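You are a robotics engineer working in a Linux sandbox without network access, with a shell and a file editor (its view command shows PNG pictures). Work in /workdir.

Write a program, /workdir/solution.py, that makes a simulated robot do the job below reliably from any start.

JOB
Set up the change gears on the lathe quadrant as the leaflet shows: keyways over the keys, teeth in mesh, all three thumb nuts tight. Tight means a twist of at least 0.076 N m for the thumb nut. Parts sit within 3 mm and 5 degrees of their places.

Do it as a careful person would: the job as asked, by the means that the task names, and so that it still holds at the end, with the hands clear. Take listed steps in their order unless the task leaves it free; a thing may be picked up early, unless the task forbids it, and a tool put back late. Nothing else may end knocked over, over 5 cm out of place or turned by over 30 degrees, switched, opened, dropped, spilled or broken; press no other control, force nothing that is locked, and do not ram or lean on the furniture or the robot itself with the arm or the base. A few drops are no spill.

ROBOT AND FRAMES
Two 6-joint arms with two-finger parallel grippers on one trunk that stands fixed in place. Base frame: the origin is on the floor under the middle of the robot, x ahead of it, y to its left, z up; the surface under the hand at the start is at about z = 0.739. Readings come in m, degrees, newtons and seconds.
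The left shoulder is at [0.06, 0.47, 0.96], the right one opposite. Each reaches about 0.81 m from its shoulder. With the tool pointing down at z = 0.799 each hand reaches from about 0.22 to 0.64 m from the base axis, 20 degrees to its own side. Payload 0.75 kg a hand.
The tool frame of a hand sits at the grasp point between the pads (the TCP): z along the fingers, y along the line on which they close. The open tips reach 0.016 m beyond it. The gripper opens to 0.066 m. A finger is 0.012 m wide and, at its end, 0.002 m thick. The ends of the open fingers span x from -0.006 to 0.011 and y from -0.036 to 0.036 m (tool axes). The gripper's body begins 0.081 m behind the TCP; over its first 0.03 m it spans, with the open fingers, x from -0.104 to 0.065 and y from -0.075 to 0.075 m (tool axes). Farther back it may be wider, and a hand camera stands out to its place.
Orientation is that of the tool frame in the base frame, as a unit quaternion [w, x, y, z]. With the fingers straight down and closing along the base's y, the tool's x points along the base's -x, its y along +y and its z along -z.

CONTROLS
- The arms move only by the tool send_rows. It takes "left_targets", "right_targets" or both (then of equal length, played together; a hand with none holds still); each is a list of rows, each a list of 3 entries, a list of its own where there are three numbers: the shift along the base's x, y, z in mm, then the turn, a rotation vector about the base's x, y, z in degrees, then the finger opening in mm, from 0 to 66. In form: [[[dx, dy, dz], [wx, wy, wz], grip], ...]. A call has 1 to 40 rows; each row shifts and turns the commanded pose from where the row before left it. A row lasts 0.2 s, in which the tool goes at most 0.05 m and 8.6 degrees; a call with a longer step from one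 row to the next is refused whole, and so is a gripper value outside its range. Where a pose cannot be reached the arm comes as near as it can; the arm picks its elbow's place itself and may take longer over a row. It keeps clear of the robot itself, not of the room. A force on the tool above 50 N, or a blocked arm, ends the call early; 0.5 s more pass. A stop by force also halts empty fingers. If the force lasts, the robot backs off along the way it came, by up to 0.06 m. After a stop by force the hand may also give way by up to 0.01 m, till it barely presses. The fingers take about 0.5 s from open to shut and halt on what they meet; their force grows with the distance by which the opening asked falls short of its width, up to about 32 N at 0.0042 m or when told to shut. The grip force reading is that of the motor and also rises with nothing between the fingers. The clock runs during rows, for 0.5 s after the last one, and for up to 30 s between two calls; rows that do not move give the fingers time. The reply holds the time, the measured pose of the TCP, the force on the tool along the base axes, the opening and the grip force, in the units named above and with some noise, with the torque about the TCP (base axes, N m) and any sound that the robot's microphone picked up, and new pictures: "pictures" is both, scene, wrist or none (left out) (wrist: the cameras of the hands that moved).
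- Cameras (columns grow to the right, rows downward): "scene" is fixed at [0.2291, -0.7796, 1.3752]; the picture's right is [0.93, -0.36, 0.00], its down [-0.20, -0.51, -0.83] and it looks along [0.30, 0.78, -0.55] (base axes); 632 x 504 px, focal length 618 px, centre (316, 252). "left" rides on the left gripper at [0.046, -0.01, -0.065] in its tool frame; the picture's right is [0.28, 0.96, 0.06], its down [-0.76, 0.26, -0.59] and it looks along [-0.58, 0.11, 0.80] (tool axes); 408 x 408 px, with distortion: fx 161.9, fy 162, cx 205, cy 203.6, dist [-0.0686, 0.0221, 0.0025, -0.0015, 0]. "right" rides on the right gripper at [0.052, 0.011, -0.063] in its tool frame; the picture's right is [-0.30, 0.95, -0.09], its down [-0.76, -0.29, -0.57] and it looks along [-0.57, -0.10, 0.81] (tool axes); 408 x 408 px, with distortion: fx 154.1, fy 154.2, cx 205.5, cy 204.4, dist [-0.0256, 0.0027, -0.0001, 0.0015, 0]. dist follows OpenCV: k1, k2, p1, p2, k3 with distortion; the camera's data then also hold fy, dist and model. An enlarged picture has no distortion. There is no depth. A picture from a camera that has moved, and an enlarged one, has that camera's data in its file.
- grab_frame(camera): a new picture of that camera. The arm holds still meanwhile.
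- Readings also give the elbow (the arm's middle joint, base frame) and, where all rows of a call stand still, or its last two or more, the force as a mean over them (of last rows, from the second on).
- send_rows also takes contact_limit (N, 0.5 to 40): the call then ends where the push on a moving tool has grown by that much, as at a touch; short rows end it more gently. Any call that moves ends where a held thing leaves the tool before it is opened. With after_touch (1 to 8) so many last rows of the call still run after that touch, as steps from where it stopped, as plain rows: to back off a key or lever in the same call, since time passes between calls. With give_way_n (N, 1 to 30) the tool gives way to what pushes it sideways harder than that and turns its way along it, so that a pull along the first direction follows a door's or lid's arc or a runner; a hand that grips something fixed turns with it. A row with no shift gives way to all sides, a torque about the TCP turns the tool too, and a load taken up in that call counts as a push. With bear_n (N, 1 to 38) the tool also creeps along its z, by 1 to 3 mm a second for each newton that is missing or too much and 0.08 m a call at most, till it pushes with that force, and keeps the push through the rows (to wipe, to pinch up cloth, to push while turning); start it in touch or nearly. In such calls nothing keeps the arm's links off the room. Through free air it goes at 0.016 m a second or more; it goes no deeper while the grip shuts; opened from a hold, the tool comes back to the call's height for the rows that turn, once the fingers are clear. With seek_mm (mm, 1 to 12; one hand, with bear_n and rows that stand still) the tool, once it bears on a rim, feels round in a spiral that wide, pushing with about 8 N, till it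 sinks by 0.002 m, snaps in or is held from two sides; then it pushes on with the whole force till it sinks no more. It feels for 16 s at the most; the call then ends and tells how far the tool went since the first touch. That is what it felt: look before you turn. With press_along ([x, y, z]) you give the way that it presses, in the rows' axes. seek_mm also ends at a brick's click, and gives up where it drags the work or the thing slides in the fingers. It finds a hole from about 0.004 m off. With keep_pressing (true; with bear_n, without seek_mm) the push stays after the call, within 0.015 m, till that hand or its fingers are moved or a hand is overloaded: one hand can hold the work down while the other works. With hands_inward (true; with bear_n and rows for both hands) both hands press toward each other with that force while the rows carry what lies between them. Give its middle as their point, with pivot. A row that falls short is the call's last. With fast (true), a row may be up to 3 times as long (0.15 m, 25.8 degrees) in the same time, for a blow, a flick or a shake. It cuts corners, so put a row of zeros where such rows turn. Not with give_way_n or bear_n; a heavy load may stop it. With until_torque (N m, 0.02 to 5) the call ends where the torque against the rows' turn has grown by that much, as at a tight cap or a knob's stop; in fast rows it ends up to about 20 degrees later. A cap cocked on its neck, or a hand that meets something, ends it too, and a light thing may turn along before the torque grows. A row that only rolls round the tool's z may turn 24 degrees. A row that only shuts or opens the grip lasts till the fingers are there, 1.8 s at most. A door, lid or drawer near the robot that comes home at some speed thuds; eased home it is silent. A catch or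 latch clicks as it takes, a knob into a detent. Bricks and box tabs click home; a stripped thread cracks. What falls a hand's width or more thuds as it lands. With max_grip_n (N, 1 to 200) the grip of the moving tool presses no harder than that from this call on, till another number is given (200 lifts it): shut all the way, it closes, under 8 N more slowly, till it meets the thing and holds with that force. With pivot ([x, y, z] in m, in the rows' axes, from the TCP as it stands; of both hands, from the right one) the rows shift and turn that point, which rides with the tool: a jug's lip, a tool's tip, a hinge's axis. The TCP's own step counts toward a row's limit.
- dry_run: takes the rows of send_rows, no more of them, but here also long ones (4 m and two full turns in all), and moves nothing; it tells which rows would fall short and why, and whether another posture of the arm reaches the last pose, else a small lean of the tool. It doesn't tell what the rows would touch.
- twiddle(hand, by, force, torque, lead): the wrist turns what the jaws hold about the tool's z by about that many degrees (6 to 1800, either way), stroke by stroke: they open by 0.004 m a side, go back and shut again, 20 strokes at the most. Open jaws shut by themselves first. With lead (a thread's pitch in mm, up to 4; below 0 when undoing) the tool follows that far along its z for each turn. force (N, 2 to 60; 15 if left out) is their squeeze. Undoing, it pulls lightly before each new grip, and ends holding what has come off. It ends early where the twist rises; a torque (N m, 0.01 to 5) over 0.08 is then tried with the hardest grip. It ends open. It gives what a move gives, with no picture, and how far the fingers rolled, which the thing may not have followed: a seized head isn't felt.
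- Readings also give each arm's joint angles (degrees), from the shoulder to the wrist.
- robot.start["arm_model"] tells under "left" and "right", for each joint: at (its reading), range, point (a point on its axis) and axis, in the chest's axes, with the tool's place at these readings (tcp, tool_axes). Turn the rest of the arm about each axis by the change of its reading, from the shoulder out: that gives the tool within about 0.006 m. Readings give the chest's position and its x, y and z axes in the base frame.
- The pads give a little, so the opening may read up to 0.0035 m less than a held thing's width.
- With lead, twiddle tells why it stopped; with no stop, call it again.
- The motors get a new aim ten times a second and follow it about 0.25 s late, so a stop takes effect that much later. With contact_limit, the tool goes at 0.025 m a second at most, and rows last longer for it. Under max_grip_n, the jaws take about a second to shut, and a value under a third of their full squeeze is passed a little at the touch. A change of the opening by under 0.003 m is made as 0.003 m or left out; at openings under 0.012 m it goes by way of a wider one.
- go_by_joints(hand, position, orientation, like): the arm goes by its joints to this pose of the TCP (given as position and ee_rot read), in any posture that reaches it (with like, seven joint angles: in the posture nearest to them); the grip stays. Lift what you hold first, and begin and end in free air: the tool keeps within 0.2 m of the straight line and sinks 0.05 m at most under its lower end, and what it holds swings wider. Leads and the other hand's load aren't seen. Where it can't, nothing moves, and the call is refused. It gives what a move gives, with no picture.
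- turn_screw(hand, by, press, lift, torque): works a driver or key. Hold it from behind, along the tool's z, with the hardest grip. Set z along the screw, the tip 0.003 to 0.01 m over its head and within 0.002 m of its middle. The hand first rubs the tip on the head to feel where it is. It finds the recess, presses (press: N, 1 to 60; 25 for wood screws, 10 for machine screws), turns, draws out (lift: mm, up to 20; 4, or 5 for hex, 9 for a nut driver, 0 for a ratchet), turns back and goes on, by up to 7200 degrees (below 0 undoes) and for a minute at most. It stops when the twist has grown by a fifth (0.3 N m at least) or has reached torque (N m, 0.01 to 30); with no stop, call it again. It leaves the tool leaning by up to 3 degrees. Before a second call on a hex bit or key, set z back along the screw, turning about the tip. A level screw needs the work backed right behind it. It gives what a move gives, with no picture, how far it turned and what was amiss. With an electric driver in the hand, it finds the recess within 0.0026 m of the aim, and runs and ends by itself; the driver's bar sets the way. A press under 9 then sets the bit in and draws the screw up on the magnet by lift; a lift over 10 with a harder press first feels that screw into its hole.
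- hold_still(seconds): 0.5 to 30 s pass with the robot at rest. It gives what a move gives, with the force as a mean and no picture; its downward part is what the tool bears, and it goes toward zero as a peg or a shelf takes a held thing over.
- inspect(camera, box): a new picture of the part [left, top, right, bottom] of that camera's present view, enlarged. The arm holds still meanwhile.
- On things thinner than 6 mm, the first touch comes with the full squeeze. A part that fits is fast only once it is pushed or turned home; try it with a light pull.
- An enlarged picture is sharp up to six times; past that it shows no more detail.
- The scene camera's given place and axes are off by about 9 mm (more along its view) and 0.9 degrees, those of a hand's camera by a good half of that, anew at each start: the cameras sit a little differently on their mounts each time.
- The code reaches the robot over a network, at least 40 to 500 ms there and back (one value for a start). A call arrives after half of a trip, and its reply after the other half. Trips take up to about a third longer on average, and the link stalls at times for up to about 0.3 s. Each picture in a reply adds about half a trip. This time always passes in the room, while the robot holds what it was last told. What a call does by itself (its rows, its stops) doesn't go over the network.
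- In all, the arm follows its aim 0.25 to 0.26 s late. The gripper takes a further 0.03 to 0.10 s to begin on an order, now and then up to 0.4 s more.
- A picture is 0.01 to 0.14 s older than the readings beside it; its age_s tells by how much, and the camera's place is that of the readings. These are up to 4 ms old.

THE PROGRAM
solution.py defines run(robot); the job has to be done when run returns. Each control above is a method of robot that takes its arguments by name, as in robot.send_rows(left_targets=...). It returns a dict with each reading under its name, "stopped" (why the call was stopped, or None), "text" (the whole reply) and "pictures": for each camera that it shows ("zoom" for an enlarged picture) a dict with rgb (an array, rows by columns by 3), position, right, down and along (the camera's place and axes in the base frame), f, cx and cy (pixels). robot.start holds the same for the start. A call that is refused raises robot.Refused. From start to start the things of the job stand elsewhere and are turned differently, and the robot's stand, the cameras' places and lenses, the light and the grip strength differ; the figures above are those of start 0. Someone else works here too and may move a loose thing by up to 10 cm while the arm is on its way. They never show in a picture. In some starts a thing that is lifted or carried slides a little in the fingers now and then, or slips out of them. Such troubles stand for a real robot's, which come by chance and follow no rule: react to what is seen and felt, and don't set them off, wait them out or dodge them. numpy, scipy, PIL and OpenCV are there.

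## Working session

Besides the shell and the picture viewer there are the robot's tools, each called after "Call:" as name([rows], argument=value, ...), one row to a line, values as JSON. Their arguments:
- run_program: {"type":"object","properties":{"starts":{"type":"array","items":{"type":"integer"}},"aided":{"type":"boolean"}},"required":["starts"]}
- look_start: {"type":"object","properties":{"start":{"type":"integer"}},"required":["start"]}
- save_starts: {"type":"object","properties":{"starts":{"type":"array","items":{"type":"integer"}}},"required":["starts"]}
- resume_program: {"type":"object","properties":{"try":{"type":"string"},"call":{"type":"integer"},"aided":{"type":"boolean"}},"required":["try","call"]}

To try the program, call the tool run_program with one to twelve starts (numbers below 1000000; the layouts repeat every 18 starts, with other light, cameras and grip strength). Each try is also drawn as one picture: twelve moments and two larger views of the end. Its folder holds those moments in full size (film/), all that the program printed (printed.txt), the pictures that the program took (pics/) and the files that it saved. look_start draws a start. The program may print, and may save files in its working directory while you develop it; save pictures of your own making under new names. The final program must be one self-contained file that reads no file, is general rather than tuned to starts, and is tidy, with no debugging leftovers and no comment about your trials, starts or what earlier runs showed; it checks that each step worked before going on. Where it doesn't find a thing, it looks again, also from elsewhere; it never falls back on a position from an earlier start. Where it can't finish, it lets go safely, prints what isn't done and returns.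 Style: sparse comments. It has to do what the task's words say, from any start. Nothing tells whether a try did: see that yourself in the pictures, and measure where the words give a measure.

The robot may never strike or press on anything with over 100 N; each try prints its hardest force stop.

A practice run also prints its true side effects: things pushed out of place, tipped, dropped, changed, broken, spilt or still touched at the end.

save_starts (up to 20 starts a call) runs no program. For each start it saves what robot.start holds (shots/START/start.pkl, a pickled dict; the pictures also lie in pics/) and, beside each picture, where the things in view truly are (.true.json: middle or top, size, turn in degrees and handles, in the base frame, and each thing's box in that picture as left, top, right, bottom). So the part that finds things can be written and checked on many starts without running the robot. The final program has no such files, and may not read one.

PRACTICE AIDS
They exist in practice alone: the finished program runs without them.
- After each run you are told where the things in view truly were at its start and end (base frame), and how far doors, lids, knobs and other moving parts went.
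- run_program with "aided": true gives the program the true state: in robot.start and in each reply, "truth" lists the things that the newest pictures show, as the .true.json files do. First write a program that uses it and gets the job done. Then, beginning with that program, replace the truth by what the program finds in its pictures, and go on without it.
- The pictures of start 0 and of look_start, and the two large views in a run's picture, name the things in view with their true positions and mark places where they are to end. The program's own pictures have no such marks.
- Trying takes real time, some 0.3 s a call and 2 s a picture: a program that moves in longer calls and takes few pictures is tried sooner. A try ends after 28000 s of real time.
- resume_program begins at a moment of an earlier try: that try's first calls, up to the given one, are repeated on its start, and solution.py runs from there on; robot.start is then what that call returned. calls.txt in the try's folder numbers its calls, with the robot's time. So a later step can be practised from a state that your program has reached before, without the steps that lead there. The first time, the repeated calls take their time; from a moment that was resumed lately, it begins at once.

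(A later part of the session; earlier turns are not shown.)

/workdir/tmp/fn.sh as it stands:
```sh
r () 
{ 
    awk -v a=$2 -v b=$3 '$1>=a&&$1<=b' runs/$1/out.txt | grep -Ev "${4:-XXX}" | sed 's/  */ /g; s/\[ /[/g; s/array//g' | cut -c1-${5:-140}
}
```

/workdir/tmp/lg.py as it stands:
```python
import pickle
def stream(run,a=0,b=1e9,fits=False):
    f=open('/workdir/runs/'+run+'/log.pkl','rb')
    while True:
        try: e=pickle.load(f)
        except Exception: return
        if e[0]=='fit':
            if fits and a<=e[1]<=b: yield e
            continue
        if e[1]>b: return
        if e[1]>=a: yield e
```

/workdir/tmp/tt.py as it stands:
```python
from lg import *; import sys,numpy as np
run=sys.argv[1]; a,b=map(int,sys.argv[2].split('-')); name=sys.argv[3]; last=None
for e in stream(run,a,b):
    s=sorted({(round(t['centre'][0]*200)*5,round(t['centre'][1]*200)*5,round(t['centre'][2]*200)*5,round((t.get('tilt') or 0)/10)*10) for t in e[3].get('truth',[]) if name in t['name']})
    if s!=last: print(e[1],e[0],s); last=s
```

Call:
run_program(starts=[81,71,84,85,86,87,88,89,90,91,92,93], aided=true)

```text
start 81: the program ran to its end; ended at 3509 s after 2152 calls; force stops 0; side effects: none; picture: runs/057_start81/film.png
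truly, at the start (base frame, m): lathe quadrant middle [0.544, -0.04, 0.771], turned -125.0 degrees; keyed bush middle [0.416, 0.061, 0.759], turned -94.0 degrees; keyed bush middle [0.454, 0.34, 0.77], turned -6.0 degrees; keyed bush middle [0.454, 0.217, 0.77], turned 36.0 degrees; small steel gear middle [0.613, 0.299, 0.772], turned 176.0 degrees; large iron gear middle [0.643, -0.366, 0.772], turned -34.0 degrees; small brass gear middle [0.633, -0.27, 0.772], turned 170.0 degrees; large fibre gear middle [0.605, 0.203, 0.772], turned -148.0 degrees; gear spacer middle [0.532, 0.257, 0.772], turned 176.0 degrees; gear spacer middle [0.562, -0.326, 0.772], turned -174.0 degrees; thumb nut middle [0.463, -0.26, 0.766], turned 99.0 degrees; thumb nut middle [0.323, -0.114, 0.754], turned -132.0 degrees; thumb nut middle [0.516, -0.208, 0.754], turned 14.0 degrees; gear parts board middle [0.571, -0.325, 0.759], turned -84.0 degrees; gear parts board middle [0.542, 0.256, 0.759], turned -94.0 degrees
truly, at the end (base frame, m): lathe quadrant middle [0.541, -0.042, 0.771], turned -129.0 degrees; keyed bush middle [0.585, 0.015, 0.776], turned -128.0 degrees; keyed bush middle [0.57, -0.027, 0.776], turned -132.0 degrees; small steel gear middle [0.585, 0.015, 0.772], turned -128.0 degrees; large iron gear middle [0.57, -0.027, 0.772], turned -133.0 degrees; small brass gear middle [0.571, -0.027, 0.782], turned -132.0 degrees; large fibre gear middle [0.53, -0.044, 0.782], turned -131.0 degrees; gear spacer middle [0.53, -0.044, 0.772], turned -132.0 degrees; gear spacer middle [0.585, 0.014, 0.782], turned -131.0 degrees; thumb nut middle [0.53, -0.044, 0.794], turned -10.0 degrees; thumb nut middle [0.585, 0.015, 0.794], turned 90.0 degrees; thumb nut middle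 [0.571, -0.027, 0.794], turned 18.0 degrees; gear parts board middle [0.542, 0.256, 0.759], turned -94.0 degrees; gear parts board middle [0.571, -0.325, 0.759], turned -84.0 degrees; brown postal box left front ear middle [0.234, -0.775, 0.749], turned to 0.0 degrees (shut 90.0, open 0.0); brown postal box left side middle [0.325, -0.774, 0.749], turned to 0.0 degrees (shut 90.0, open 0.0)
truly, parts that move: brown postal box left front ear turns from 90 (shut) to 0 (open) degrees: 0 at the start, 0 to 0 on the way, 0 at the end; brown postal box left side turns from 90 (shut) to 0 (open) degrees: 0 at the start, 0 to 0 on the way, 0 at the end; brown postal box left back ear turns from 90 (shut) to 0 (open) degrees: 0 at the start, 0 to 0 on the way, 0 at the end; brown postal box left lid wing turns from 90 (shut) to 0 (open) degrees: 0 at the start, 0 to 0 on the way, 0 at the end

start 71: the program ran to its end; ended at 2003 s after 1402 calls; force stops 0; side effects: none; picture: runs/057_start71/film.png
truly, at the start (base frame, m): lathe quadrant middle [0.514, 0.029, 0.769], turned -54.0 degrees; keyed bush middle [0.347, 0.385, 0.767], turned -26.0 degrees; keyed bush middle [0.535, 0.186, 0.755], turned -161.0 degrees; keyed bush middle [0.417, 0.228, 0.767], turned -74.0 degrees; small steel gear middle [0.553, 0.395, 0.768], turned 25.0 degrees; large iron gear middle [0.584, 0.297, 0.768], turned -91.0 degrees; small brass gear middle [0.625, -0.227, 0.768], turned -49.0 degrees; large fibre gear middle [0.64, -0.329, 0.768], turned 29.0 degrees; gear spacer middle [0.49, 0.322, 0.768], turned -163.0 degrees; gear spacer middle [0.551, -0.29, 0.768], turned -172.0 degrees; thumb nut middle [0.452, -0.213, 0.762], turned 81.0 degrees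; thumb nut middle [0.61, -0.135, 0.75], turned -94.0 degrees; thumb nut middle [0.417, -0.095, 0.75], turned 79.0 degrees; brown postal box left front ear middle [0.336, -0.758, 0.744], turned to 0.0 degrees (shut 90.0, open 0.0); brown postal box inner wall middle [0.305, -0.863, 0.744], turned to 0.0 degrees (shut 90.0, open 0.0); brown postal box wall top middle [0.327, -0.86, 0.744], turned to 0.0 degrees (shut 90.0, open 0.0)
truly, at the end (base frame, m): lathe quadrant middle [0.515, 0.023, 0.769], turned -54.0 degrees; keyed bush middle [0.514, 0.01, 0.775], turned -57.0 degrees; keyed bush middle [0.507, 0.06, 0.775], turned -56.0 degrees; keyed bush middle [0.465, 0.088, 0.775], turned -51.0 degrees; small steel gear middle [0.465, 0.088, 0.771], turned -50.0 degrees; large iron gear middle [0.507, 0.06, 0.77], turned -56.0 degrees; small brass gear middle [0.507, 0.06, 0.781], turned -53.0 degrees; large fibre gear middle [0.514, 0.01, 0.781], turned -58.0 degrees; gear spacer middle [0.465, 0.088, 0.781], turned -49.0 degrees; thumb nut middle [0.507, 0.06, 0.795], turned 83.0 degrees; thumb nut middle [0.514, 0.01, 0.795], turned -15.0 degrees; thumb nut middle [0.465, 0.088, 0.795], turned 71.0 degrees; gear parts board middle [0.499, 0.325, 0.755], turned -73.0 degrees; gear parts board middle [0.561, -0.289, 0.755], turned -82.0 degrees; brown postal box left front ear middle [0.336, -0.758, 0.744], turned to 0.0 degrees (shut 90.0, open 0.0); brown postal box left side middle [0.428, -0.747, 0.744], turned to 0.0 degrees (shut 90.0, open 0.0)
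truly, parts that move: brown postal box left front ear turns from 90 (shut) to 0 (open) degrees: 0 at the start, 0 to 0 on the way, 0 at the end; brown postal box inner wall turns from 90 (shut) to 0 (open) degrees: 0 at the start, 0 to 0 on the way, 0 at the end; brown postal box wall top turns from 90 (shut) to 0 (open) degrees: 0 at the start, 0 to 0 on the way, 0 at the end; brown postal box left side turns from 90 (shut) to 0 (open) degrees: 0 at the start, 0 to 0 on the way, 0 at the end; brown postal box left lid wing turns from 90 (shut) to 0 (open) degrees: 0 at the start, 0 to 0 on the way, 0 at the end

start 84: the program ran to its end; ended at 2334 s after 1656 calls; force stops 0; side effects: none; picture: runs/057_start84/film.png
truly, at the start (base frame, m): lathe quadrant middle [0.56, -0.066, 0.757], turned -82.0 degrees; keyed bush middle [0.47, 0.257, 0.756], turned 134.0 degrees; keyed bush middle [0.438, 0.045, 0.743], turned -23.0 degrees; keyed bush middle [0.42, 0.189, 0.756], turned 12.0 degrees; small steel gear middle [0.673, -0.343, 0.757], turned 151.0 degrees; large iron gear middle [0.675, -0.446, 0.757], turned -39.0 degrees; small brass gear middle [0.607, 0.263, 0.757], turned 58.0 degrees; large fibre gear middle [0.586, 0.161, 0.757], turned -71.0 degrees; gear spacer middle [0.515, 0.228, 0.757], turned -68.0 degrees; gear spacer middle [0.591, -0.396, 0.757], turned 56.0 degrees; thumb nut middle [0.51, -0.346, 0.751], turned -157.0 degrees; thumb nut middle [0.44, -0.177, 0.738], turned -153.0 degrees; thumb nut middle [0.434, -0.336, 0.744], turned -93.0 degrees; gear parts board middle [0.526, 0.226, 0.743], turned -101.0 degrees; gear parts board middle [0.602, -0.396, 0.743], turned -89.0 degrees
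truly, at the end (base frame, m): lathe quadrant middle [0.557, -0.066, 0.757], turned -82.0 degrees; keyed bush middle [0.567, -0.03, 0.762], turned -84.0 degrees; keyed bush middle [0.544, 0.014, 0.762], turned -81.0 degrees; small steel gear middle [0.544, 0.013, 0.758], turned -81.0 degrees; large iron gear middle [0.567, -0.031, 0.758], turned -85.0 degrees; small brass gear middle [0.567, -0.03, 0.769], turned -83.0 degrees; large fibre gear middle [0.55, -0.076, 0.769], turned -85.0 degrees; gear spacer middle [0.55, -0.076, 0.758], turned -86.0 degrees; gear spacer middle [0.544, 0.014, 0.769], turned -83.0 degrees; thumb nut middle [0.55, -0.076, 0.783], turned 153.0 degrees; thumb nut middle [0.544, 0.014, 0.783], turned 111.0 degrees; thumb nut middle [0.567, -0.03, 0.783], turned 129.0 degrees; gear parts board middle [0.525, 0.227, 0.743], turned -101.0 degrees; gear parts board middle [0.6, -0.396, 0.743], turned -89.0 degrees
truly, parts that move: brown postal box left lid wing turns from 90 (shut) to 0 (open) degrees: 0 at the start, 0 to 0 on the way, 0 at the end

start 85: the program ran to its end; ended at 1987 s after 1472 calls; force stops 1, the hardest at 50 N; side effects: none; picture: runs/057_start85/film.png
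truly, at the start (base frame, m): lathe quadrant middle [0.46, -0.097, 0.77], turned -80.0 degrees; keyed bush middle [0.532, 0.307, 0.769], turned 11.0 degrees; keyed bush middle [0.589, 0.346, 0.756], turned -118.0 degrees; keyed bush middle [0.503, 0.154, 0.769], turned 90.0 degrees; small steel gear middle [0.606, -0.307, 0.77], turned -175.0 degrees; large iron gear middle [0.595, -0.409, 0.77], turned 132.0 degrees; small brass gear middle [0.66, 0.248, 0.77], turned 166.0 degrees; large fibre gear middle [0.647, 0.146, 0.77], turned -175.0 degrees; gear spacer middle [0.572, 0.207, 0.77], turned 173.0 degrees; gear spacer middle [0.519, -0.349, 0.77], turned 174.0 degrees; thumb nut middle [0.433, -0.279, 0.764], turned 20.0 degrees; thumb nut middle [0.396, -0.485, 0.751], turned 104.0 degrees; thumb nut middle [0.674, -0.342, 0.764], turned -112.0 degrees; gear parts board middle [0.529, -0.35, 0.756], turned -96.0 degrees; gear leaflet middle [0.804, -0.096, 0.876], turned -95.0 degrees; gear parts board middle [0.582, 0.206, 0.756], turned -97.0 degrees
truly, at the end (base frame, m): lathe quadrant middle [0.461, -0.095, 0.77], turned -80.0 degrees; keyed bush middle [0.446, -0.016, 0.775], turned -77.0 degrees; small steel gear middle [0.446, -0.016, 0.771], turned -78.0 degrees; large iron gear middle [0.47, -0.058, 0.771], turned -82.0 degrees; small brass gear middle [0.47, -0.058, 0.782], turned -81.0 degrees; large fibre gear middle [0.454, -0.105, 0.782], turned -82.0 degrees; gear spacer middle [0.446, -0.016, 0.782], turned -76.0 degrees; gear spacer middle [0.454, -0.105, 0.771], turned -82.0 degrees; thumb nut middle [0.445, -0.015, 0.796], turned 129.0 degrees; thumb nut middle [0.47, -0.058, 0.796], turned -150.0 degrees; thumb nut middle [0.455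, -0.105, 0.796], turned 63.0 degrees; gear parts board middle [0.528, -0.351, 0.756], turned -96.0 degrees; brown postal box left side middle [0.253, -0.789, 0.745], turned to 0.0 degrees (shut 90.0, open 0.0); brown postal box left front ear middle [0.162, -0.781, 0.745], turned to 0.0 degrees (shut 90.0, open 0.0); gear parts board middle [0.581, 0.207, 0.756], turned -97.0 degrees; brown postal box left back ear middle [0.343, -0.797, 0.745], turned to 0.0 degrees (shut 90.0, open 0.0)
truly, parts that move: brown postal box left side turns from 90 (shut) to 0 (open) degrees: 0 at the start, 0 to 0 on the way, 0 at the end; brown postal box left front ear turns from 90 (shut) to 0 (open) degrees: 0 at the start, 0 to 0 on the way, 0 at the end; brown postal box left lid wing turns from 90 (shut) to 0 (open) degrees: 0 at the start, 0 to 0 on the way, 0 at the end; brown postal box left back ear turns from 90 (shut) to 0 (open) degrees: 0 at the start, 0 to 0 on the way, 0 at the end

start 86: the program ran to its end; ended at 1559 s after 984 calls; force stops 0; side effects: none; picture: runs/057_start86/film.png
truly, at the start (base frame, m): lathe quadrant middle [0.532, 0.023, 0.757], turned -82.0 degrees; keyed bush middle [0.631, 0.408, 0.755], turned 71.0 degrees; keyed bush middle [0.414, 0.146, 0.743], turned -15.0 degrees; keyed bush middle [0.411, 0.289, 0.755], turned -157.0 degrees; small steel gear middle [0.574, 0.415, 0.756], turned 54.0 degrees; large iron gear middle [0.578, 0.312, 0.756], turned -85.0 degrees; small brass gear middle [0.65, -0.191, 0.756], turned 35.0 degrees; large fibre gear middle [0.668, -0.292, 0.756], turned -6.0 degrees; gear spacer middle [0.494, 0.361, 0.756], turned -146.0 degrees; gear spacer middle [0.578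, -0.256, 0.756], turned -170.0 degrees; thumb nut middle [0.499, -0.224, 0.75], turned -134.0 degrees; thumb nut middle [0.465, -0.373, 0.75], turned 157.0 degrees; thumb nut middle [0.433, -0.032, 0.738], turned -170.0 degrees; gear parts board middle [0.504, 0.361, 0.742], turned -88.0 degrees; gear parts board middle [0.588, -0.254, 0.742], turned -80.0 degrees
truly, at the end (base frame, m): lathe quadrant middle [0.289, -0.032, 0.757], turned -81.0 degrees; keyed bush middle [0.275, 0.049, 0.762], turned -80.0 degrees; keyed bush middle [0.299, 0.005, 0.762], turned -83.0 degrees; small steel gear middle [0.275, 0.049, 0.758], turned -81.0 degrees; large iron gear middle [0.299, 0.005, 0.758], turned -83.0 degrees; small brass gear middle [0.661, -0.186, 0.756], turned 40.0 degrees; large fibre gear middle [0.677, -0.288, 0.756], turned -6.0 degrees; gear spacer middle [0.494, 0.361, 0.756], turned -146.0 degrees; gear spacer middle [0.587, -0.251, 0.756], turned -171.0 degrees; thumb nut middle [0.473, -0.367, 0.75], turned 156.0 degrees; thumb nut middle [0.315, -0.27, 0.738], turned -100.0 degrees; gear parts board middle [0.504, 0.361, 0.742], turned -88.0 degrees; brown postal box left front ear middle [0.31, -0.728, 0.732], turned to 0.0 degrees (shut 90.0, open 0.0); brown postal box left side middle [0.402, -0.72, 0.732], turned to 0.0 degrees (shut 90.0, open 0.0); brown postal box left back ear middle [0.491, -0.712, 0.732], turned to 0.0 degrees (shut 90.0, open 0.0); gear parts board middle [0.597, -0.249, 0.742], turned -81.0 degrees
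truly, parts that move: brown postal box left front ear turns from 90 (shut) to 0 (open) degrees: 0 at the start, 0 to 0 on the way, 0 at the end; brown postal box left side turns from 90 (shut) to 0 (open) degrees: 0 at the start, 0 to 0 on the way, 0 at the end; brown postal box left back ear turns from 90 (shut) to 0 (open) degrees: 0 at the start, 0 to 0 on the way, 0 at the end; brown postal box left lid wing turns from 90 (shut) to 0 (open) degrees: 0 at the start, 0 to 0 on the way, 0 at the end

start 87: the program ran to its end; ended at 2319 s after 1710 calls; force stops 0; side effects: none; picture: runs/057_start87/film.png
truly, at the start (base frame, m): lathe quadrant middle [0.57, -0.002, 0.76], turned -109.0 degrees; keyed bush middle [0.433, 0.048, 0.747], turned -11.0 degrees; keyed bush middle [0.464, 0.359, 0.747], turned 127.0 degrees; keyed bush middle [0.526, 0.234, 0.758], turned 170.0 degrees; small steel gear middle [0.608, -0.212, 0.759], turned 175.0 degrees; large iron gear middle [0.68, 0.238, 0.759], turned 174.0 degrees; small brass gear middle [0.692, 0.334, 0.759], turned -37.0 degrees; large fibre gear middle [0.63, -0.307, 0.759], turned -20.0 degrees; gear spacer middle [0.609, 0.296, 0.759], turned -39.0 degrees; gear spacer middle [0.544, -0.277, 0.759], turned -167.0 degrees; thumb nut middle [0.446, -0.246, 0.753], turned 82.0 degrees; thumb nut middle [0.42, -0.069, 0.742], turned -32.0 degrees; thumb nut middle [0.446, -0.325, 0.753], turned -66.0 degrees; gear parts board middle [0.619, 0.295, 0.746], turned -97.0 degrees; gear parts board middle [0.553, -0.275, 0.746], turned -77.0 degrees
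truly, at the end (base frame, m): lathe quadrant middle [0.572, -0.002, 0.76], turned -108.0 degrees; keyed bush middle [0.595, 0.076, 0.766], turned -108.0 degrees; keyed bush middle [0.561, -0.009, 0.766], turned -110.0 degrees; keyed bush middle [0.597, 0.026, 0.766], turned -108.0 degrees; small steel gear middle [0.595, 0.075, 0.762], turned -108.0 degrees; large iron gear middle [0.597, 0.026, 0.762], turned -109.0 degrees; small brass gear middle [0.597, 0.026, 0.773], turned -110.0 degrees; large fibre gear middle [0.561, -0.008, 0.773], turned -110.0 degrees; gear spacer middle [0.596, 0.076, 0.773], turned -108.0 degrees; thumb nut middle [0.597, 0.026, 0.787], turned -28.0 degrees; thumb nut middle [0.595, 0.076, 0.787], turned -148.0 degrees; thumb nut middle [0.561, -0.009, 0.787], turned -154.0 degrees; brown postal box left front ear middle [0.192, -0.702, 0.735], turned to 0.0 degrees (shut 90.0, open 0.0); brown postal box left side middle [0.283, -0.711, 0.735], turned to 0.0 degrees (shut 90.0, open 0.0); brown postal box left back ear middle [0.372, -0.72, 0.735], turned to 0.0 degrees (shut 90.0, open 0.0); gear parts board middle [0.553, -0.275, 0.746], turned -77.0 degrees
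truly, parts that move: brown postal box left lid wing turns from 90 (shut) to 0 (open) degrees: 0 at the start, 0 to 0 on the way, 0 at the end; brown postal box left side turns from 90 (shut) to 0 (open) degrees: 0 at the start, 0 to 0 on the way, 0 at the end; brown postal box left back ear turns from 90 (shut) to 0 (open) degrees: 0 at the start, 0 to 0 on the way, 0 at the end; brown postal box left front ear turns from 90 (shut) to 0 (open) degrees: 0 at the start, 0 to 0 on the way, 0 at the end

start 88: the program ran to its end; ended at 1960 s after 1439 calls; force stops 0; side effects: none; picture: runs/057_start88/film.png
truly, at the start (base frame, m): lathe quadrant middle [0.491, 0.023, 0.773], turned -103.0 degrees; keyed bush middle [0.352, 0.272, 0.759], turned -31.0 degrees; keyed bush middle [0.637, 0.156, 0.759], turned -58.0 degrees; keyed bush middle [0.418, 0.278, 0.772], turned -25.0 degrees; small steel gear middle [0.586, 0.395, 0.773], turned -156.0 degrees; large iron gear middle [0.594, 0.292, 0.773], turned -53.0 degrees; small brass gear middle [0.622, -0.162, 0.773], turned 162.0 degrees; large fibre gear middle [0.638, -0.264, 0.773], turned 11.0 degrees; gear spacer middle [0.508, 0.337, 0.773], turned -175.0 degrees; gear spacer middle [0.548, -0.225, 0.773], turned -171.0 degrees; thumb nut middle [0.447, -0.185, 0.767], turned -42.0 degrees; thumb nut middle [0.428, -0.229, 0.767], turned -136.0 degrees; thumb nut middle [0.612, -0.36, 0.755], turned 7.0 degrees; gear parts board middle [0.558, -0.224, 0.76], turned -81.0 degrees
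truly, at the end (base frame, m): lathe quadrant middle [0.494, 0.024, 0.773], turned -103.0 degrees; keyed bush middle [0.51, 0.101, 0.778], turned -103.0 degrees; keyed bush middle [0.484, 0.017, 0.778], turned -106.0 degrees; small steel gear middle [0.51, 0.101, 0.774], turned -103.0 degrees; large iron gear middle [0.516, 0.053, 0.774], turned -103.0 degrees; small brass gear middle [0.516, 0.053, 0.784], turned -104.0 degrees; large fibre gear middle [0.484, 0.017, 0.784], turned -107.0 degrees; gear spacer middle [0.51, 0.1, 0.784], turned -102.0 degrees; thumb nut middle [0.51, 0.101, 0.798], turned -129.0 degrees; thumb nut middle [0.516, 0.053, 0.798], turned 137.0 degrees; gear parts board middle [0.518, 0.338, 0.76], turned -85.0 degrees; brown postal box left front ear middle [0.278, -0.711, 0.749], turned to 0.0 degrees (shut 90.0, open 0.0); brown postal box left side middle [0.369, -0.703, 0.749], turned to 0.0 degrees (shut 90.0, open 0.0); brown postal box left back ear middle [0.459, -0.696, 0.749], turned to 0.0 degrees (shut 90.0, open 0.0); gear parts board middle [0.558, -0.224, 0.76], turned -81.0 degrees
truly, parts that move: brown postal box left side turns from 90 (shut) to 0 (open) degrees: 0 at the start, 0 to 0 on the way, 0 at the end; brown postal box left back ear turns from 90 (shut) to 0 (open) degrees: 0 at the start, 0 to 0 on the way, 0 at the end; brown postal box left lid wing turns from 90 (shut) to 0 (open) degrees: 0 at the start, 0 to 0 on the way, 0 at the end; brown postal box left front ear turns from 90 (shut) to 0 (open) degrees: 0 at the start, 0 to 0 on the way, 0 at the end

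start 89: the program ran to its end; ended at 1921 s after 1426 calls; force stops 0; side effects: none; picture: runs/057_start89/film.png
truly, at the start (base frame, m): lathe quadrant middle [0.514, 0.029, 0.769], turned -54.0 degrees; keyed bush middle [0.347, 0.385, 0.767], turned -26.0 degrees; keyed bush middle [0.535, 0.186, 0.755], turned -161.0 degrees; keyed bush middle [0.417, 0.228, 0.767], turned -74.0 degrees; small steel gear middle [0.553, 0.395, 0.768], turned 25.0 degrees; large iron gear middle [0.584, 0.297, 0.768], turned -91.0 degrees; small brass gear middle [0.625, -0.227, 0.768], turned -49.0 degrees; large fibre gear middle [0.64, -0.329, 0.768], turned 29.0 degrees; gear spacer middle [0.49, 0.322, 0.768], turned -163.0 degrees; gear spacer middle [0.551, -0.29, 0.768], turned -172.0 degrees; thumb nut middle [0.452, -0.213, 0.762], turned 81.0 degrees; thumb nut middle [0.61, -0.135, 0.75], turned -94.0 degrees; thumb nut middle [0.417, -0.095, 0.75], turned 79.0 degrees; gear parts board middle [0.561, -0.289, 0.755], turned -82.0 degrees
truly, at the end (base frame, m): lathe quadrant middle [0.512, 0.021, 0.769], turned -57.0 degrees; keyed bush middle [0.51, 0.009, 0.775], turned -59.0 degrees; keyed bush middle [0.506, 0.059, 0.775], turned -58.0 degrees; keyed bush middle [0.465, 0.089, 0.775], turned -56.0 degrees; small steel gear middle [0.465, 0.089, 0.771], turned -55.0 degrees; large iron gear middle [0.506, 0.059, 0.771], turned -58.0 degrees; small brass gear middle [0.505, 0.059, 0.781], turned -58.0 degrees; large fibre gear middle [0.51, 0.009, 0.781], turned -58.0 degrees; gear spacer middle [0.466, 0.089, 0.781], turned -58.0 degrees; thumb nut middle [0.505, 0.059, 0.795], turned 75.0 degrees; thumb nut middle [0.51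, 0.009, 0.795], turned -52.0 degrees; thumb nut middle [0.465, 0.089, 0.795], turned 78.0 degrees; gear parts board middle [0.498, 0.325, 0.755], turned -73.0 degrees; gear parts board middle [0.559, -0.289, 0.755], turned -82.0 degrees; brown postal box left front ear middle [0.336, -0.758, 0.744], turned to 0.0 degrees (shut 90.0, open 0.0); brown postal box left side middle [0.428, -0.747, 0.744], turned to 0.0 degrees (shut 90.0, open 0.0)
truly, parts that move: brown postal box left side turns from 90 (shut) to 0 (open) degrees: 0 at the start, 0 to 0 on the way, 0 at the end; brown postal box left lid wing turns from 90 (shut) to 0 (open) degrees: 0 at the start, 0 to 0 on the way, 0 at the end; brown postal box left front ear turns from 90 (shut) to 0 (open) degrees: 0 at the start, 0 to 0 on the way, 0 at the end

start 90: the program ran to its end; ended at 2278 s after 1490 calls; force stops 1, the hardest at 50 N; side effects: none; picture: runs/057_start90/film.png
truly, at the start (base frame, m): lathe quadrant middle [0.55, 0.023, 0.765], turned -81.0 degrees; keyed bush middle [0.62, 0.425, 0.763], turned -94.0 degrees; keyed bush middle [0.436, 0.304, 0.763], turned 60.0 degrees; keyed bush middle [0.465, 0.25, 0.763], turned 175.0 degrees; small steel gear middle [0.619, -0.295, 0.764], turned -100.0 degrees; large iron gear middle [0.626, -0.396, 0.764], turned 123.0 degrees; small brass gear middle [0.617, 0.378, 0.764], turned -93.0 degrees; large fibre gear middle [0.617, 0.278, 0.764], turned -58.0 degrees; gear spacer middle [0.537, 0.328, 0.764], turned 180.0 degrees; gear spacer middle [0.542, -0.351, 0.764], turned -176.0 degrees; thumb nut middle [0.462, -0.278, 0.758], turned -136.0 degrees; thumb nut middle [0.627, -0.218, 0.746],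 turned -31.0 degrees; thumb nut middle [0.471, -0.201, 0.746], turned -59.0 degrees; gear parts board middle [0.552, -0.35, 0.751], turned -86.0 degrees; gear parts board middle [0.547, 0.328, 0.751], turned -90.0 degrees
truly, at the end (base frame, m): lathe quadrant middle [0.549, 0.023, 0.765], turned -81.0 degrees; keyed bush middle [0.558, 0.059, 0.77], turned -84.0 degrees; keyed bush middle [0.534, 0.103, 0.77], turned -80.0 degrees; small steel gear middle [0.534, 0.102, 0.766], turned -80.0 degrees; large iron gear middle [0.558, 0.059, 0.766], turned -83.0 degrees; small brass gear middle [0.558, 0.059, 0.777], turned -83.0 degrees; large fibre gear middle [0.542, 0.012, 0.777], turned -82.0 degrees; gear spacer middle [0.534, 0.103, 0.777], turned -83.0 degrees; gear spacer middle [0.542, 0.013, 0.766], turned -80.0 degrees; thumb nut middle [0.558, 0.06, 0.791], turned -176.0 degrees; thumb nut middle [0.542, 0.013, 0.791], turned -74.0 degrees; thumb nut middle [0.534, 0.103, 0.791], turned -116.0 degrees; gear parts board middle [0.552, -0.35, 0.751], turned -86.0 degrees; gear parts board middle [0.547, 0.328, 0.751], turned -90.0 degrees; brown postal box left front ear middle [0.277, -0.762, 0.74], turned to 0.0 degrees (shut 90.0, open 0.0); brown postal box left side middle [0.369, -0.757, 0.74], turned to 0.0 degrees (shut 90.0, open 0.0)
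truly, parts that move: brown postal box left front ear turns from 90 (shut) to 0 (open) degrees: 0 at the start, 0 to 0 on the way, 0 at the end; brown postal box left side turns from 90 (shut) to 0 (open) degrees: 0 at the start, 0 to 0 on the way, 0 at the end; brown postal box left lid wing turns from 90 (shut) to 0 (open) degrees: 0 at the start, 0 to 0 on the way, 0 at the end

start 91: the program ran to its end; ended at 2215 s after 1271 calls; force stops 0; side effects: none; picture: runs/057_start91/film.png
truly, at the start (base frame, m): lathe quadrant middle [0.535, -0.033, 0.759], turned -76.0 degrees; keyed bush middle [0.578, 0.344, 0.758], turned -147.0 degrees; keyed bush middle [0.455, 0.106, 0.746], turned 177.0 degrees; keyed bush middle [0.473, 0.192, 0.758], turned -134.0 degrees; small steel gear middle [0.577, -0.318, 0.759], turned -33.0 degrees; large iron gear middle [0.614, 0.188, 0.759], turned -27.0 degrees; small brass gear middle [0.628, 0.29, 0.759], turned 41.0 degrees; large fibre gear middle [0.581, -0.421, 0.759], turned 127.0 degrees; gear spacer middle [0.539, 0.25, 0.759], turned 172.0 degrees; gear spacer middle [0.496, -0.373, 0.759], turned -178.0 degrees; thumb nut middle [0.402, -0.321, 0.753], turned -91.0 degrees; thumb nut middle [0.51, -0.48, 0.753], turned -50.0 degrees; thumb nut middle [0.388, -0.415, 0.753], turned -46.0 degrees; gear parts board middle [0.507, -0.373, 0.746], turned -88.0 degrees; gear parts board middle [0.549, 0.249, 0.746], turned -98.0 degrees; gear leaflet middle [0.796, -0.051, 0.866], turned -94.0 degrees
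truly, at the end (base frame, m): lathe quadrant middle [0.535, -0.034, 0.759], turned -76.0 degrees; keyed bush middle [0.529, -0.045, 0.764], turned -78.0 degrees; keyed bush middle [0.514, 0.04, 0.764], turned -78.0 degrees; keyed bush middle [0.541, 0.001, 0.764], turned -74.0 degrees; small steel gear middle [0.514, 0.04, 0.76], turned -77.0 degrees; large iron gear middle [0.541, 0.001, 0.76], turned -74.0 degrees; small brass gear middle [0.54, 0.001, 0.77], turned -76.0 degrees; large fibre gear middle [0.529, -0.045, 0.77], turned -80.0 degrees; gear spacer middle [0.529, -0.044, 0.76], turned -78.0 degrees; gear spacer middle [0.514, 0.04, 0.77], turned -77.0 degrees; thumb nut middle [0.514, 0.04, 0.783], turned -154.0 degrees; thumb nut middle [0.529, -0.044, 0.783], turned -102.0 degrees; thumb nut middle [0.54, 0.001, 0.783], turned -100.0 degrees; gear parts board middle [0.507, -0.372, 0.746], turned -88.0 degrees; gear parts board middle [0.548, 0.248, 0.746], turned -98.0 degrees; brown postal box left side middle [0.259, -0.765, 0.735], turned to 0.0 degrees (shut 90.0, open 0.0)
truly, parts that move: brown postal box left side turns from 90 (shut) to 0 (open) degrees: 0 at the start, 0 to 0 on the way, 0 at the end; brown postal box left front ear turns from 90 (shut) to 0 (open) degrees: 0 at the start, 0 to 0 on the way, 0 at the end; brown postal box left lid wing turns from 90 (shut) to 0 (open) degrees: 0 at the start, 0 to 0 on the way, 0 at the end; brown postal box left back ear turns from 90 (shut) to 0 (open) degrees: 0 at the start, 0 to 0 on the way, 0 at the end

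start 92: the program ran to its end; ended at 2228 s after 1581 calls; force stops 0; side effects: none; picture: runs/057_start92/film.png
truly, at the start (base frame, m): lathe quadrant middle [0.555, 0.04, 0.764], turned -82.0 degrees; keyed bush middle [0.48, 0.45, 0.762], turned -2.0 degrees; keyed bush middle [0.608, 0.499, 0.751], turned -20.0 degrees; keyed bush middle [0.444, 0.3, 0.762], turned -52.0 degrees; small steel gear middle [0.615, 0.409, 0.762], turned 41.0 degrees; large iron gear middle [0.649, -0.223, 0.762], turned -72.0 degrees; small brass gear middle [0.624, -0.134, 0.762], turned -156.0 degrees; large fibre gear middle [0.606, 0.317, 0.762], turned -90.0 degrees; gear spacer middle [0.537, 0.37, 0.762], turned 175.0 degrees; gear spacer middle [0.565, -0.198, 0.762], turned -164.0 degrees; thumb nut middle [0.468, -0.148, 0.757], turned -142.0 degrees; thumb nut middle [0.635, -0.343, 0.746], turned -58.0 degrees; thumb nut middle [0.503, -0.287, 0.757], turned -172.0 degrees; gear parts board middle [0.574, -0.196, 0.75], turned -74.0 degrees; gear parts board middle [0.546, 0.369, 0.75], turned -95.0 degrees
truly, at the end (base frame, m): lathe quadrant middle [0.552, 0.033, 0.764], turned -84.0 degrees; keyed bush middle [0.563, 0.068, 0.77], turned -87.0 degrees; keyed bush middle [0.542, 0.112, 0.77], turned -80.0 degrees; small steel gear middle [0.542, 0.113, 0.766], turned -81.0 degrees; large iron gear middle [0.563, 0.068, 0.766], turned -88.0 degrees; small brass gear middle [0.563, 0.069, 0.777], turned -86.0 degrees; large fibre gear middle [0.545, 0.023, 0.777], turned -85.0 degrees; gear spacer middle [0.542, 0.112, 0.777], turned -83.0 degrees; gear spacer middle [0.545, 0.023, 0.766], turned -87.0 degrees; thumb nut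 middle [0.542, 0.112, 0.79], turned -160.0 degrees; thumb nut middle [0.545, 0.023, 0.79], turned -48.0 degrees; thumb nut middle [0.563, 0.069, 0.79], turned -170.0 degrees; brown postal box left front ear middle [0.278, -0.662, 0.74], turned to 0.0 degrees (shut 90.0, open 0.0); brown postal box left side middle [0.369, -0.658, 0.74], turned to 0.0 degrees (shut 90.0, open 0.0); gear parts board middle [0.547, 0.369, 0.75], turned -95.0 degrees; brown postal box left back ear middle [0.459, -0.656, 0.74], turned to 0.0 degrees (shut 90.0, open 0.0)
truly, parts that move: brown postal box left side turns from 90 (shut) to 0 (open) degrees: 0 at the start, 0 to 0 on the way, 0 at the end; brown postal box left back ear turns from 90 (shut) to 0 (open) degrees: 0 at the start, 0 to 0 on the way, 0 at the end; brown postal box left lid wing turns from 90 (shut) to 0 (open) degrees: 0 at the start, 0 to 0 on the way, 0 at the end; brown postal box left front ear turns from 90 (shut) to 0 (open) degrees: 0 at the start, 0 to 0 on the way, 0 at the end

start 93: the program ran to its end; ended at 2229 s after 1416 calls; force stops 0; side effects: none; picture: runs/057_start93/film.png
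truly, at the start (base frame, m): lathe quadrant middle [0.511, -0.031, 0.774], turned -91.0 degrees; keyed bush middle [0.458, 0.154, 0.773], turned -144.0 degrees; keyed bush middle [0.606, 0.355, 0.773], turned -15.0 degrees; keyed bush middle [0.425, 0.206, 0.773], turned -87.0 degrees; small steel gear middle [0.622, -0.291, 0.774], turned -6.0 degrees; large iron gear middle [0.578, 0.221, 0.774], turned 92.0 degrees; small brass gear middle [0.568, 0.324, 0.774], turned 37.0 degrees; large fibre gear middle [0.629, -0.394, 0.774], turned -50.0 degrees; gear spacer middle [0.491, 0.265, 0.774], turned -175.0 degrees; gear spacer middle [0.543, -0.348, 0.774], turned -176.0 degrees; thumb nut middle [0.484, -0.281, 0.768], turned -150.0 degrees; thumb nut middle [0.542, -0.428, 0.768], turned -150.0 degrees; thumb nut middle [0.404, -0.422, 0.76], turned -35.0 degrees; gear parts board middle [0.501, 0.266, 0.761], turned -85.0 degrees
truly, at the end (base frame, m): lathe quadrant middle [0.511, -0.031, 0.774], turned -91.0 degrees; keyed bush middle [0.511, 0.049, 0.779], turned -93.0 degrees; keyed bush middle [0.502, -0.039, 0.779], turned -95.0 degrees; keyed bush middle [0.526, 0.003, 0.779], turned -89.0 degrees; small steel gear middle [0.511, 0.048, 0.775], turned -94.0 degrees; large iron gear middle [0.526, 0.003, 0.775], turned -90.0 degrees; small brass gear middle [0.526, 0.003, 0.786], turned -90.0 degrees; large fibre gear middle [0.502, -0.04, 0.786], turned -97.0 degrees; gear spacer middle [0.502, -0.039, 0.775], turned -95.0 degrees; gear spacer middle [0.511, 0.048, 0.786], turned -91.0 degrees; thumb nut middle [0.511, 0.049, 0.799], turned 149.0 degrees; thumb nut middle [0.502, -0.039, 0.799], turned 154.0 degrees; thumb nut middle [0.526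, 0.003, 0.799], turned 169.0 degrees; gear parts board middle [0.501, 0.266, 0.761], turned -85.0 degrees; gear parts board middle [0.554, -0.347, 0.761], turned -86.0 degrees; brown postal box left front ear middle [0.241, -0.775, 0.75], turned to 0.0 degrees (shut 90.0, open 0.0)
truly, parts that move: brown postal box left back ear turns from 90 (shut) to 0 (open) degrees: 0 at the start, 0 to 0 on the way, 0 at the end; brown postal box left lid wing turns from 90 (shut) to 0 (open) degrees: 0 at the start, 0 to 0 on the way, 0 at the end; brown postal box left front ear turns from 90 (shut) to 0 (open) degrees: 0 at the start, 0 to 0 on the way, 0 at the end
```

```bash
cd /workdir; tmp/s 057 2>&1 | grep -v "DONE\|time" | cut -c1-130; tail -12 runs/057_start86/out.txt | cut -c1-200
```

```text
== 057_start71
== 057_start81
398 [6 mount iron gear B] the fingers met something
424 [6 mount iron gear B] the fingers met something
430 [6 mount iron gear B] the quadrant is not where it was
849 [12 mount fibre gear C] stopped in row 27 (left hand): the held thing left the tool; the commanded pose 
888 [12 mount fibre gear C] the fibre gear is not where it was
924 [12 mount fibre gear C] the fibre gear is not where it was
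960 [12 mount fibre gear C] the fibre gear is not where it was
985 [12 mount fibre gear C] the fibre gear is not where it was
1010 [12 mount fibre gear C] the fibre gear is not where it was
1035 [12 mount fibre gear C] the fibre gear is not where it was
1060 [12 mount fibre gear C] the fibre gear is not where it was
1092 [12 mount fibre gear C] the fibre gear is not where it was
1124 [12 mount fibre gear C] the fibre gear is not where it was
1156 [12 mount fibre gear C] the fibre gear is not where it was
1188 [12 mount fibre gear C] the fibre gear is not where it was
1663 [15 mount thumb nut B] the thumb nut is not where it was
== 057_start84
== 057_start85
== 057_start86
717 [8 mount spacer C 19.4] the fingers met something
734 [8 mount spacer C 19.4] the fingers met something
752 [8 mount spacer C 19.4] the fingers met something
768 [8 mount spacer C 19.4] the fingers met something
784 [8 mount spacer C 19.4] the fingers met something
802 [8 mount spacer C 19.4] the fingers met something
819 [8 mount spacer C 19.4] the fingers met something
839 [8 mount spacer C 19.4] the fingers met something
860 [8 mount spacer C 19.4] the fingers met something
878 [8 mount spacer C 19.4] the fingers met something
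894 [8 mount spacer C 19.4] the fingers met something
911 [8 mount spacer C 19.4] the fingers met something
930 [8 mount spacer C 19.4] the fingers met something
947 [8 mount spacer C 19.4] the fingers met something
965 [8 mount spacer C 19.4] the fingers met something
982 [8 mount spacer C 19.4] the fingers met something
    raise Failure(trouble)
<run_path>.Failure: the fingers met something
== 057_start87
== 057_start88
189 [4 mount bush B 16.4] the bush has moved
== 057_start89
== 057_start90
111 [1 draw_near   ] stopped in row 7 (right hand): the held thing left the tool; the commanded pose 
1432 [17 put_back   ] stopped in row 4 (right hand): the force on the tool passed its limit at 50 N (t
== 057_start91
== 057_start92
112 [1 draw_near   ] stopped in row 7 (right hand): the held thing left the tool; the commanded pose 
113 [1 draw_near   ] stopped in row 1 (right hand): the held thing left the tool; the commanded pose 
532 [8 mount spacer C 19.4] stopped in row 8 (right hand): the held thing left the tool; the commanded pose 
701 [12 mount fibre gear C] the fibre gear is not where it was
== 057_start93
976 look right spacer 0.60 seen 1.00 inn [-0.1 -0.5  0.1 -0.1 -0.  -0.3] err [  76.7   67.8    0.1 -142.1]
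980 look right spacer 0.59 seen 1.00 inn [-0.  -0.  -0.1 -0.1  0.  -0.1] err [  76.8   67.8   -0.2 -142.1]
982 SETBACK the fingers met something
982 CRASH Traceback (most recent call last):
  File "solution.py", line 2001, in run
    checkpoint(f'{STEP} '+' '.join(getattr(x,'__name__',None) or getattr(x,'name',None) or str(x) for x in step)); JOB.persist(*step)
                                                                                                                   ~~~~~~~~~~~^^^^^^^
  File "solution.py", line 1601, in persist
    raise Failure(trouble)
<run_path>.Failure: the fingers met something

984 time 1537.61
```

```bash
cd /workdir; . tmp/fn.sh; grep -n "spacer\|brass\|CK" runs/057_start86/out.txt | awk -F: '{print $2}' | awk '$1<=740' | sed 's/  */ /g' | cut -c1-150
```

```text
0 CK 0 survey
63 id scene [ 653. -187. 740.] 0.47 spacer 0 [ 77. 61.8 -6.8 170. ]
64 id scene [500. 360. 740.] 0.77 spacer 0 [ -1.3 5.5 1.7 146. ]
103 id scene [ 645. -176. 740.] 1.55 brass gear 0 [ 7.8 -7.9 -10.9 -38.8]
127 id scene [ 634. -173. 740.] 1.55 brass gear 0 [ 8.3 -8.7 -11.5 -38.8]
131 CK 1 draw_near
403 CK 2 get_bearings
427 CK 3 mount bush A 16.4
473 CK 4 mount bush B 16.4
511 CK 5 mount bush C 16.4
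553 CK 6 mount iron gear B 19.4
622 CK 7 mount steel gear A 19.4
703 CK 8 mount spacer C 19.4
709 look right spacer 0.57 seen 1.00 inn [-2. 3.5 3.4 0.5 -0.2 0.6] err [ 73.4 67.7 0. 170.6]
709 keyed spacer 34.50 9.71 0.32
709 plan spacer right 39.00 [(30, 0.91, -9)]
713 look right spacer 0.58 seen 1.00 inn [ 0. -0.3 0. -0.1 0. -0.5] err [ 73.6 67.3 -0.1 -155.4]
715 look right spacer 0.59 seen 1.00 inn [-0.3 0.1 0. -0. 0. -0.1] err [ 73.3 67.5 -0.1 -155.4]
717 SETBACK the fingers met something
726 look right spacer 0.59 seen 1.00 inn [ 3.1 1.3 0.2 -0. 0.1 0. ] err [ 74.7 67.9 0.1 -155.4]
726 keyed spacer -1.50 9.01 0.22
726 plan spacer right 39.00 [(30, 0.91, -9)]
730 look right spacer 0.59 seen 1.00 inn [ 0.3 -0.1 0.3 -0.1 0.1 -0.7] err [ 75.1 67.8 0.2 -157.6]
732 look right spacer 0.60 seen 1.00 inn [ 0. 0. -0.4 -0.1 0. 0. ] err [ 75.1 67.8 -0.4 -157.6]
734 SETBACK the fingers met something
```

```bash
cd /workdir; . tmp/fn.sh; r 057_start86 40 403 "look|hold|keyed|measure|press|carry|lower|close_in|clasp|flip" 120 | grep -v ' 0$' | head -50; cd tmp; python3 sf.py 057_start86 63 64 103 709 size=340 cols=4
```

```text
61 id scene [409. 161. 740.] 0.78 bush 0 [-0.7 6.7 1.6 15. ]
62 id scene [676. -305. 740.] 1.52 fibre gear 0 [9.6 -13.2 -12.3 0.3]
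63 id scene [653. -187. 740.] 0.47 spacer 0 [77. 61.8 -6.8 170. ]
64 id scene [500. 360. 740.] 0.77 spacer 0 [-1.3 5.5 1.7 146. ]
65 id scene [428. -15. 740.] 0.69 thumb nut 0 [-2.4 11. 4.7 170. ]
66 id scene [411. 292. 740.] 0.72 bush 0 [-1. 5.7 2. 157. ]
67 id scene [583. 314. 740.] 1.76 iron gear 0 [-0.2 5. -0.3 79.7]
69 id scene [499. -221. 740.] 0.70 thumb nut 0 [-1.5 9. 2. 134. ]
70 id scene [632. 412. 740.] 0.67 bush 0 [-0.5 4.8 0.6 -71. ]
71 id scene [580. 416. 740.] 1.84 steel gear 0 [3.4 2.6 -5.2 -55.4]
72 id scene [467. -372. 740.] 0.65 thumb nut 0 [0.5 6.7 0.1 -157. ]
103 id scene [645. -176. 740.] 1.55 brass gear 0 [7.8 -7.9 -10.9 -38.8]
109 id scene [560. 308. 740.] 1.67 iron gear 0 [4.3 0.9 -7. 89.6]
127 id scene [634. -173. 740.] 1.55 brass gear 0 [8.3 -8.7 -11.5 -38.8]
131 CK 1 draw_near
302 plan bush left 30.00 [(0, 0.79, 2)]
328 plan thumb nut right 33.00 [(10, 0.9, -1)]
403 CK 2 get_bearings
```

View /workdir/tmp/a.png

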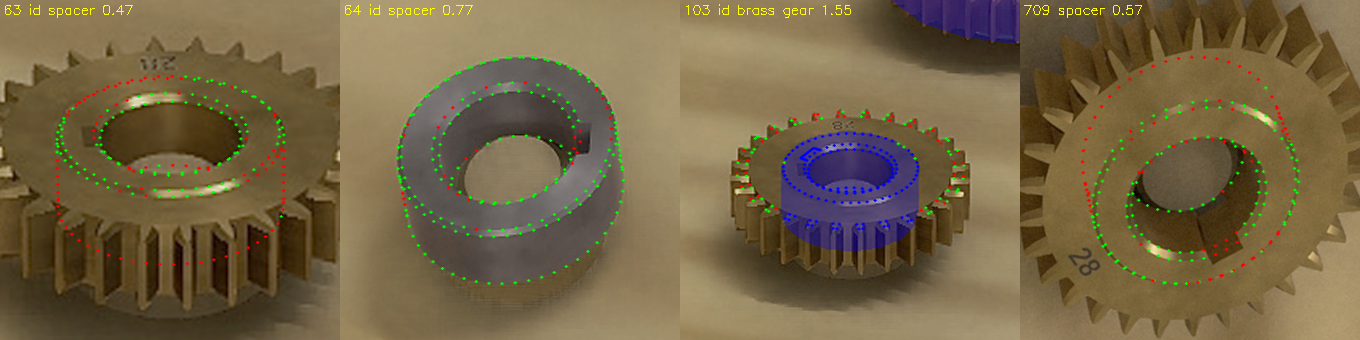

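```bash
cd /workdir; . tmp/fn.sh; r 057_start81 849 1260 "quadrant|hold|keyed|press|carry|lower|close_in|flip|brass|bush" 130 | grep -v ' 0$' | head -60; cd tmp; python3 tt.py 057_start81 840-1300 fibre
```

```text
849 TEXT ['stopped in row 27 (left hand): the held thing left the tool; the commanded pose is now the measured one']
849 SETBACK stopped in row 27 (left hand): the held thing left the tool; the commanded pose is now the measured one
860 id right [291. -3. 758.] 1.41 iron gear 0 [5.7 3.4 -9.5 83.6]
870 id right [292. -7. 791.] 0.15 fibre gear 0.74 [-407.3 147.7 40.5 -20.6]
871 id right [289. -7. 801.] 0.11 fibre gear 0.75 [-409.8 148.4 53.3 -80.6]
872 id right [296. -3. 775.] 0.43 fibre gear 0.77 [-403.3 153.6 22.6 -164.1]
873 id right [290. -9. 810.] 0.16 fibre gear 0.81 [-404.4 145.1 66.4 -167.5]
874 id right [290. -7. 801.] 0.17 fibre gear 0.78 [-408.8 147.2 52.3 129.2]
875 id right [296. -3. 764.] 0.42 fibre gear 0.74 [-403.2 150.9 20.8 -20.6]
876 id right [302. -1. 767.] 0.27 fibre gear 0.82 [-402.8 151.5 25.5 -169.9]
877 id right [291. -4. 797.] 0.30 fibre gear 0.80 [-406.8 150.7 44. -138.7]
878 id right [301. -3. 784.] 0.19 fibre gear 0.75 [-397.8 150.8 34.3 -171.6]
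879 id right [300. 7. 748.] 0.27 fibre gear 0.71 [-403. 158.5 3.8 -24.7]
880 id right [283. 29. 791.] 0.22 fibre gear 0.84 [-417.6 184.6 40.8 -17.8]
888 look right fibre gear 0.13 seen 1.00 inn [2.6 2.9 4.6 -2.8 1.8 -1.9] err [-400.9 156.3 26.9 -165.3]
888 SETBACK the fibre gear is not where it was
905 id right [292. -7. 791.] 0.19 fibre gear 0.73 [-408.5 148.8 39.8 -19.7]
906 id right [294. -2. 775.] 0.41 fibre gear 0.76 [-403.4 153.7 23.6 -164.7]
907 id right [288. -7. 801.] 0.19 fibre gear 0.79 [-411.7 143.9 54.8 -46.3]
908 id right [290. -7. 801.] 0.11 fibre gear 0.76 [-408.6 148.8 51.4 160.2]
909 id right [288. -6. 810.] 0.21 fibre gear 0.87 [-412.3 150.3 58.9 -143.1]
910 id right [296. -3. 764.] 0.36 fibre gear 0.71 [-404.7 151.5 17.6 -15.2]
911 id right [291. -13. 810.] 0.17 fibre gear 0.78 [-408. 141.3 62.6 161.2]
912 id right [303. 1. 767.] 0.26 fibre gear 0.75 [-402.8 154.1 26.3 -167.3]
913 id right [289. -3. 797.] 0.19 fibre gear 0.82 [-410.9 148.9 50.1 -109.3]
914 id right [299. -1. 784.] 0.22 fibre gear 0.79 [-404.1 151.3 39.2 -159.7]
915 id right [291. 1. 784.] 0.26 fibre gear 0.76 [-407.1 153.6 37. -109.1]
916 id right [303. 4. 748.] 0.28 fibre gear 0.68 [-397.8 158.7 -2. -15.8]
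924 look right fibre gear 0.17 seen 1.00 inn [-0.3 5. 2.2 -0.6 1.3 -2.3] err [-403.7 158.4 25.7 -167.2]
924 SETBACK the fibre gear is not where it was
941 id right [290. -5. 791.] 0.14 fibre gear 0.72 [-411.1 148.6 44.9 -19.4]
942 id right [296. -4. 775.] 0.40 fibre gear 0.71 [-404.9 152.1 29.8 155. ]
943 id right [288. -7. 801.] 0.25 fibre gear 0.75 [-411.5 146.6 50.3 -52.1]
944 id right [291. -7. 801.] 0.19 fibre gear 0.72 [-407. 150.1 51.4 160.1]
945 id right [295. -3. 764.] 0.41 fibre gear 0.72 [-403.1 151.1 18.4 -20.5]
946 id right [287. -6. 810.] 0.19 fibre gear 0.86 [-412.3 150.4 59.1 -143.8]
947 id right [303. -1. 767.] 0.18 fibre gear 0.73 [-401.9 153.8 25.1 -172.9]
948 id right [292. -3. 797.] 0.29 fibre gear 0.82 [-407.2 150.6 45.6 -139.5]
949 id right [303. 4. 748.] 0.29 fibre gear 0.68 [-397.1 159. -4.1 -17.7]
950 id right [289. -0. 784.] 0.22 fibre gear 0.73 [-409.9 153.6 36.1 -80.8]
951 id right [276. 39. 748.] 0.13 fibre gear 0.78 [-423.1 194.6 -0.9 -17.5]
952 id right [282. 29. 791.] 0.23 fibre gear 0.82 [-417.9 184.8 40.5 -17.7]
960 look right fibre gear 0.13 seen 1.00 inn [-2.6 3.9 8.1 2.5 6.4 -1.2] err [-405.5 154.8 26. -21.8]
960 SETBACK the fibre gear is not where it was
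966 id right [290. -6. 791.] 0.13 fibre gear 0.69 [-410.1 150.9 42. -19.8]
967 id right [296. -3. 775.] 0.43 fibre gear 0.75 [-403.3 153.7 22. -164.7]
968 id right [288. -8. 801.] 0.15 fibre gear 0.70 [-411.3 146.9 54.3 -20.8]
969 id right [290. -9. 810.] 0.11 fibre gear 0.83 [-408.9 145.3 62.1 -169.8]
970 id right [290. -9. 801.] 0.21 fibre gear 0.80 [-409.2 146.2 50.3 132.1]
971 id right [296. -3. 764.] 0.40 fibre gear 0.73 [-403.6 150.2 23.9 -20.5]
972 id right [302. -1. 767.] 0.28 fibre gear 0.82 [-403.2 151.4 26.7 -170. ]
973 id right [291. -4. 797.] 0.28 fibre gear 0.79 [-409. 153.8 45.2 -134.2]
974 id right [292. 1. 784.] 0.24 fibre gear 0.75 [-407.4 153.2 41. -110.3]
975 id right [300. 7. 748.] 0.24 fibre gear 0.66 [-401.9 158.9 0.8 -21.2]
976 id right [289. -6. 810.] 0.15 fibre gear 0.79 [-408.5 148.7 62.6 -111.6]
977 id right [282. 29. 791.] 0.19 fibre gear 0.83 [-417.7 184.8 40.3 -18.2]
985 look right fibre gear 0.17 seen 1.00 inn [1.8 3.4 2.5 -2.7 -0.5 -1.1] err [-401.7 156.9 24.4 -164.3]
985 SETBACK the fibre gear is not where it was
991 id right [291. -7. 791.] 0.30 fibre gear 0.74 [-409.2 149.3 38.2 -19.7]
992 id right [294. -2. 775.] 0.41 fibre gear 0.77 [-404.2 154.1 22.2 -165.6]
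840 send_rows [(315, 265, 750, 0)]
846 send_rows [(315, 265, 770, 0)]
847 send_rows [(315, 270, 835, 0)]
849 send_rows [(630, -90, 775, 90)]
850 send_rows [(700, -155, 750, 180)]
```

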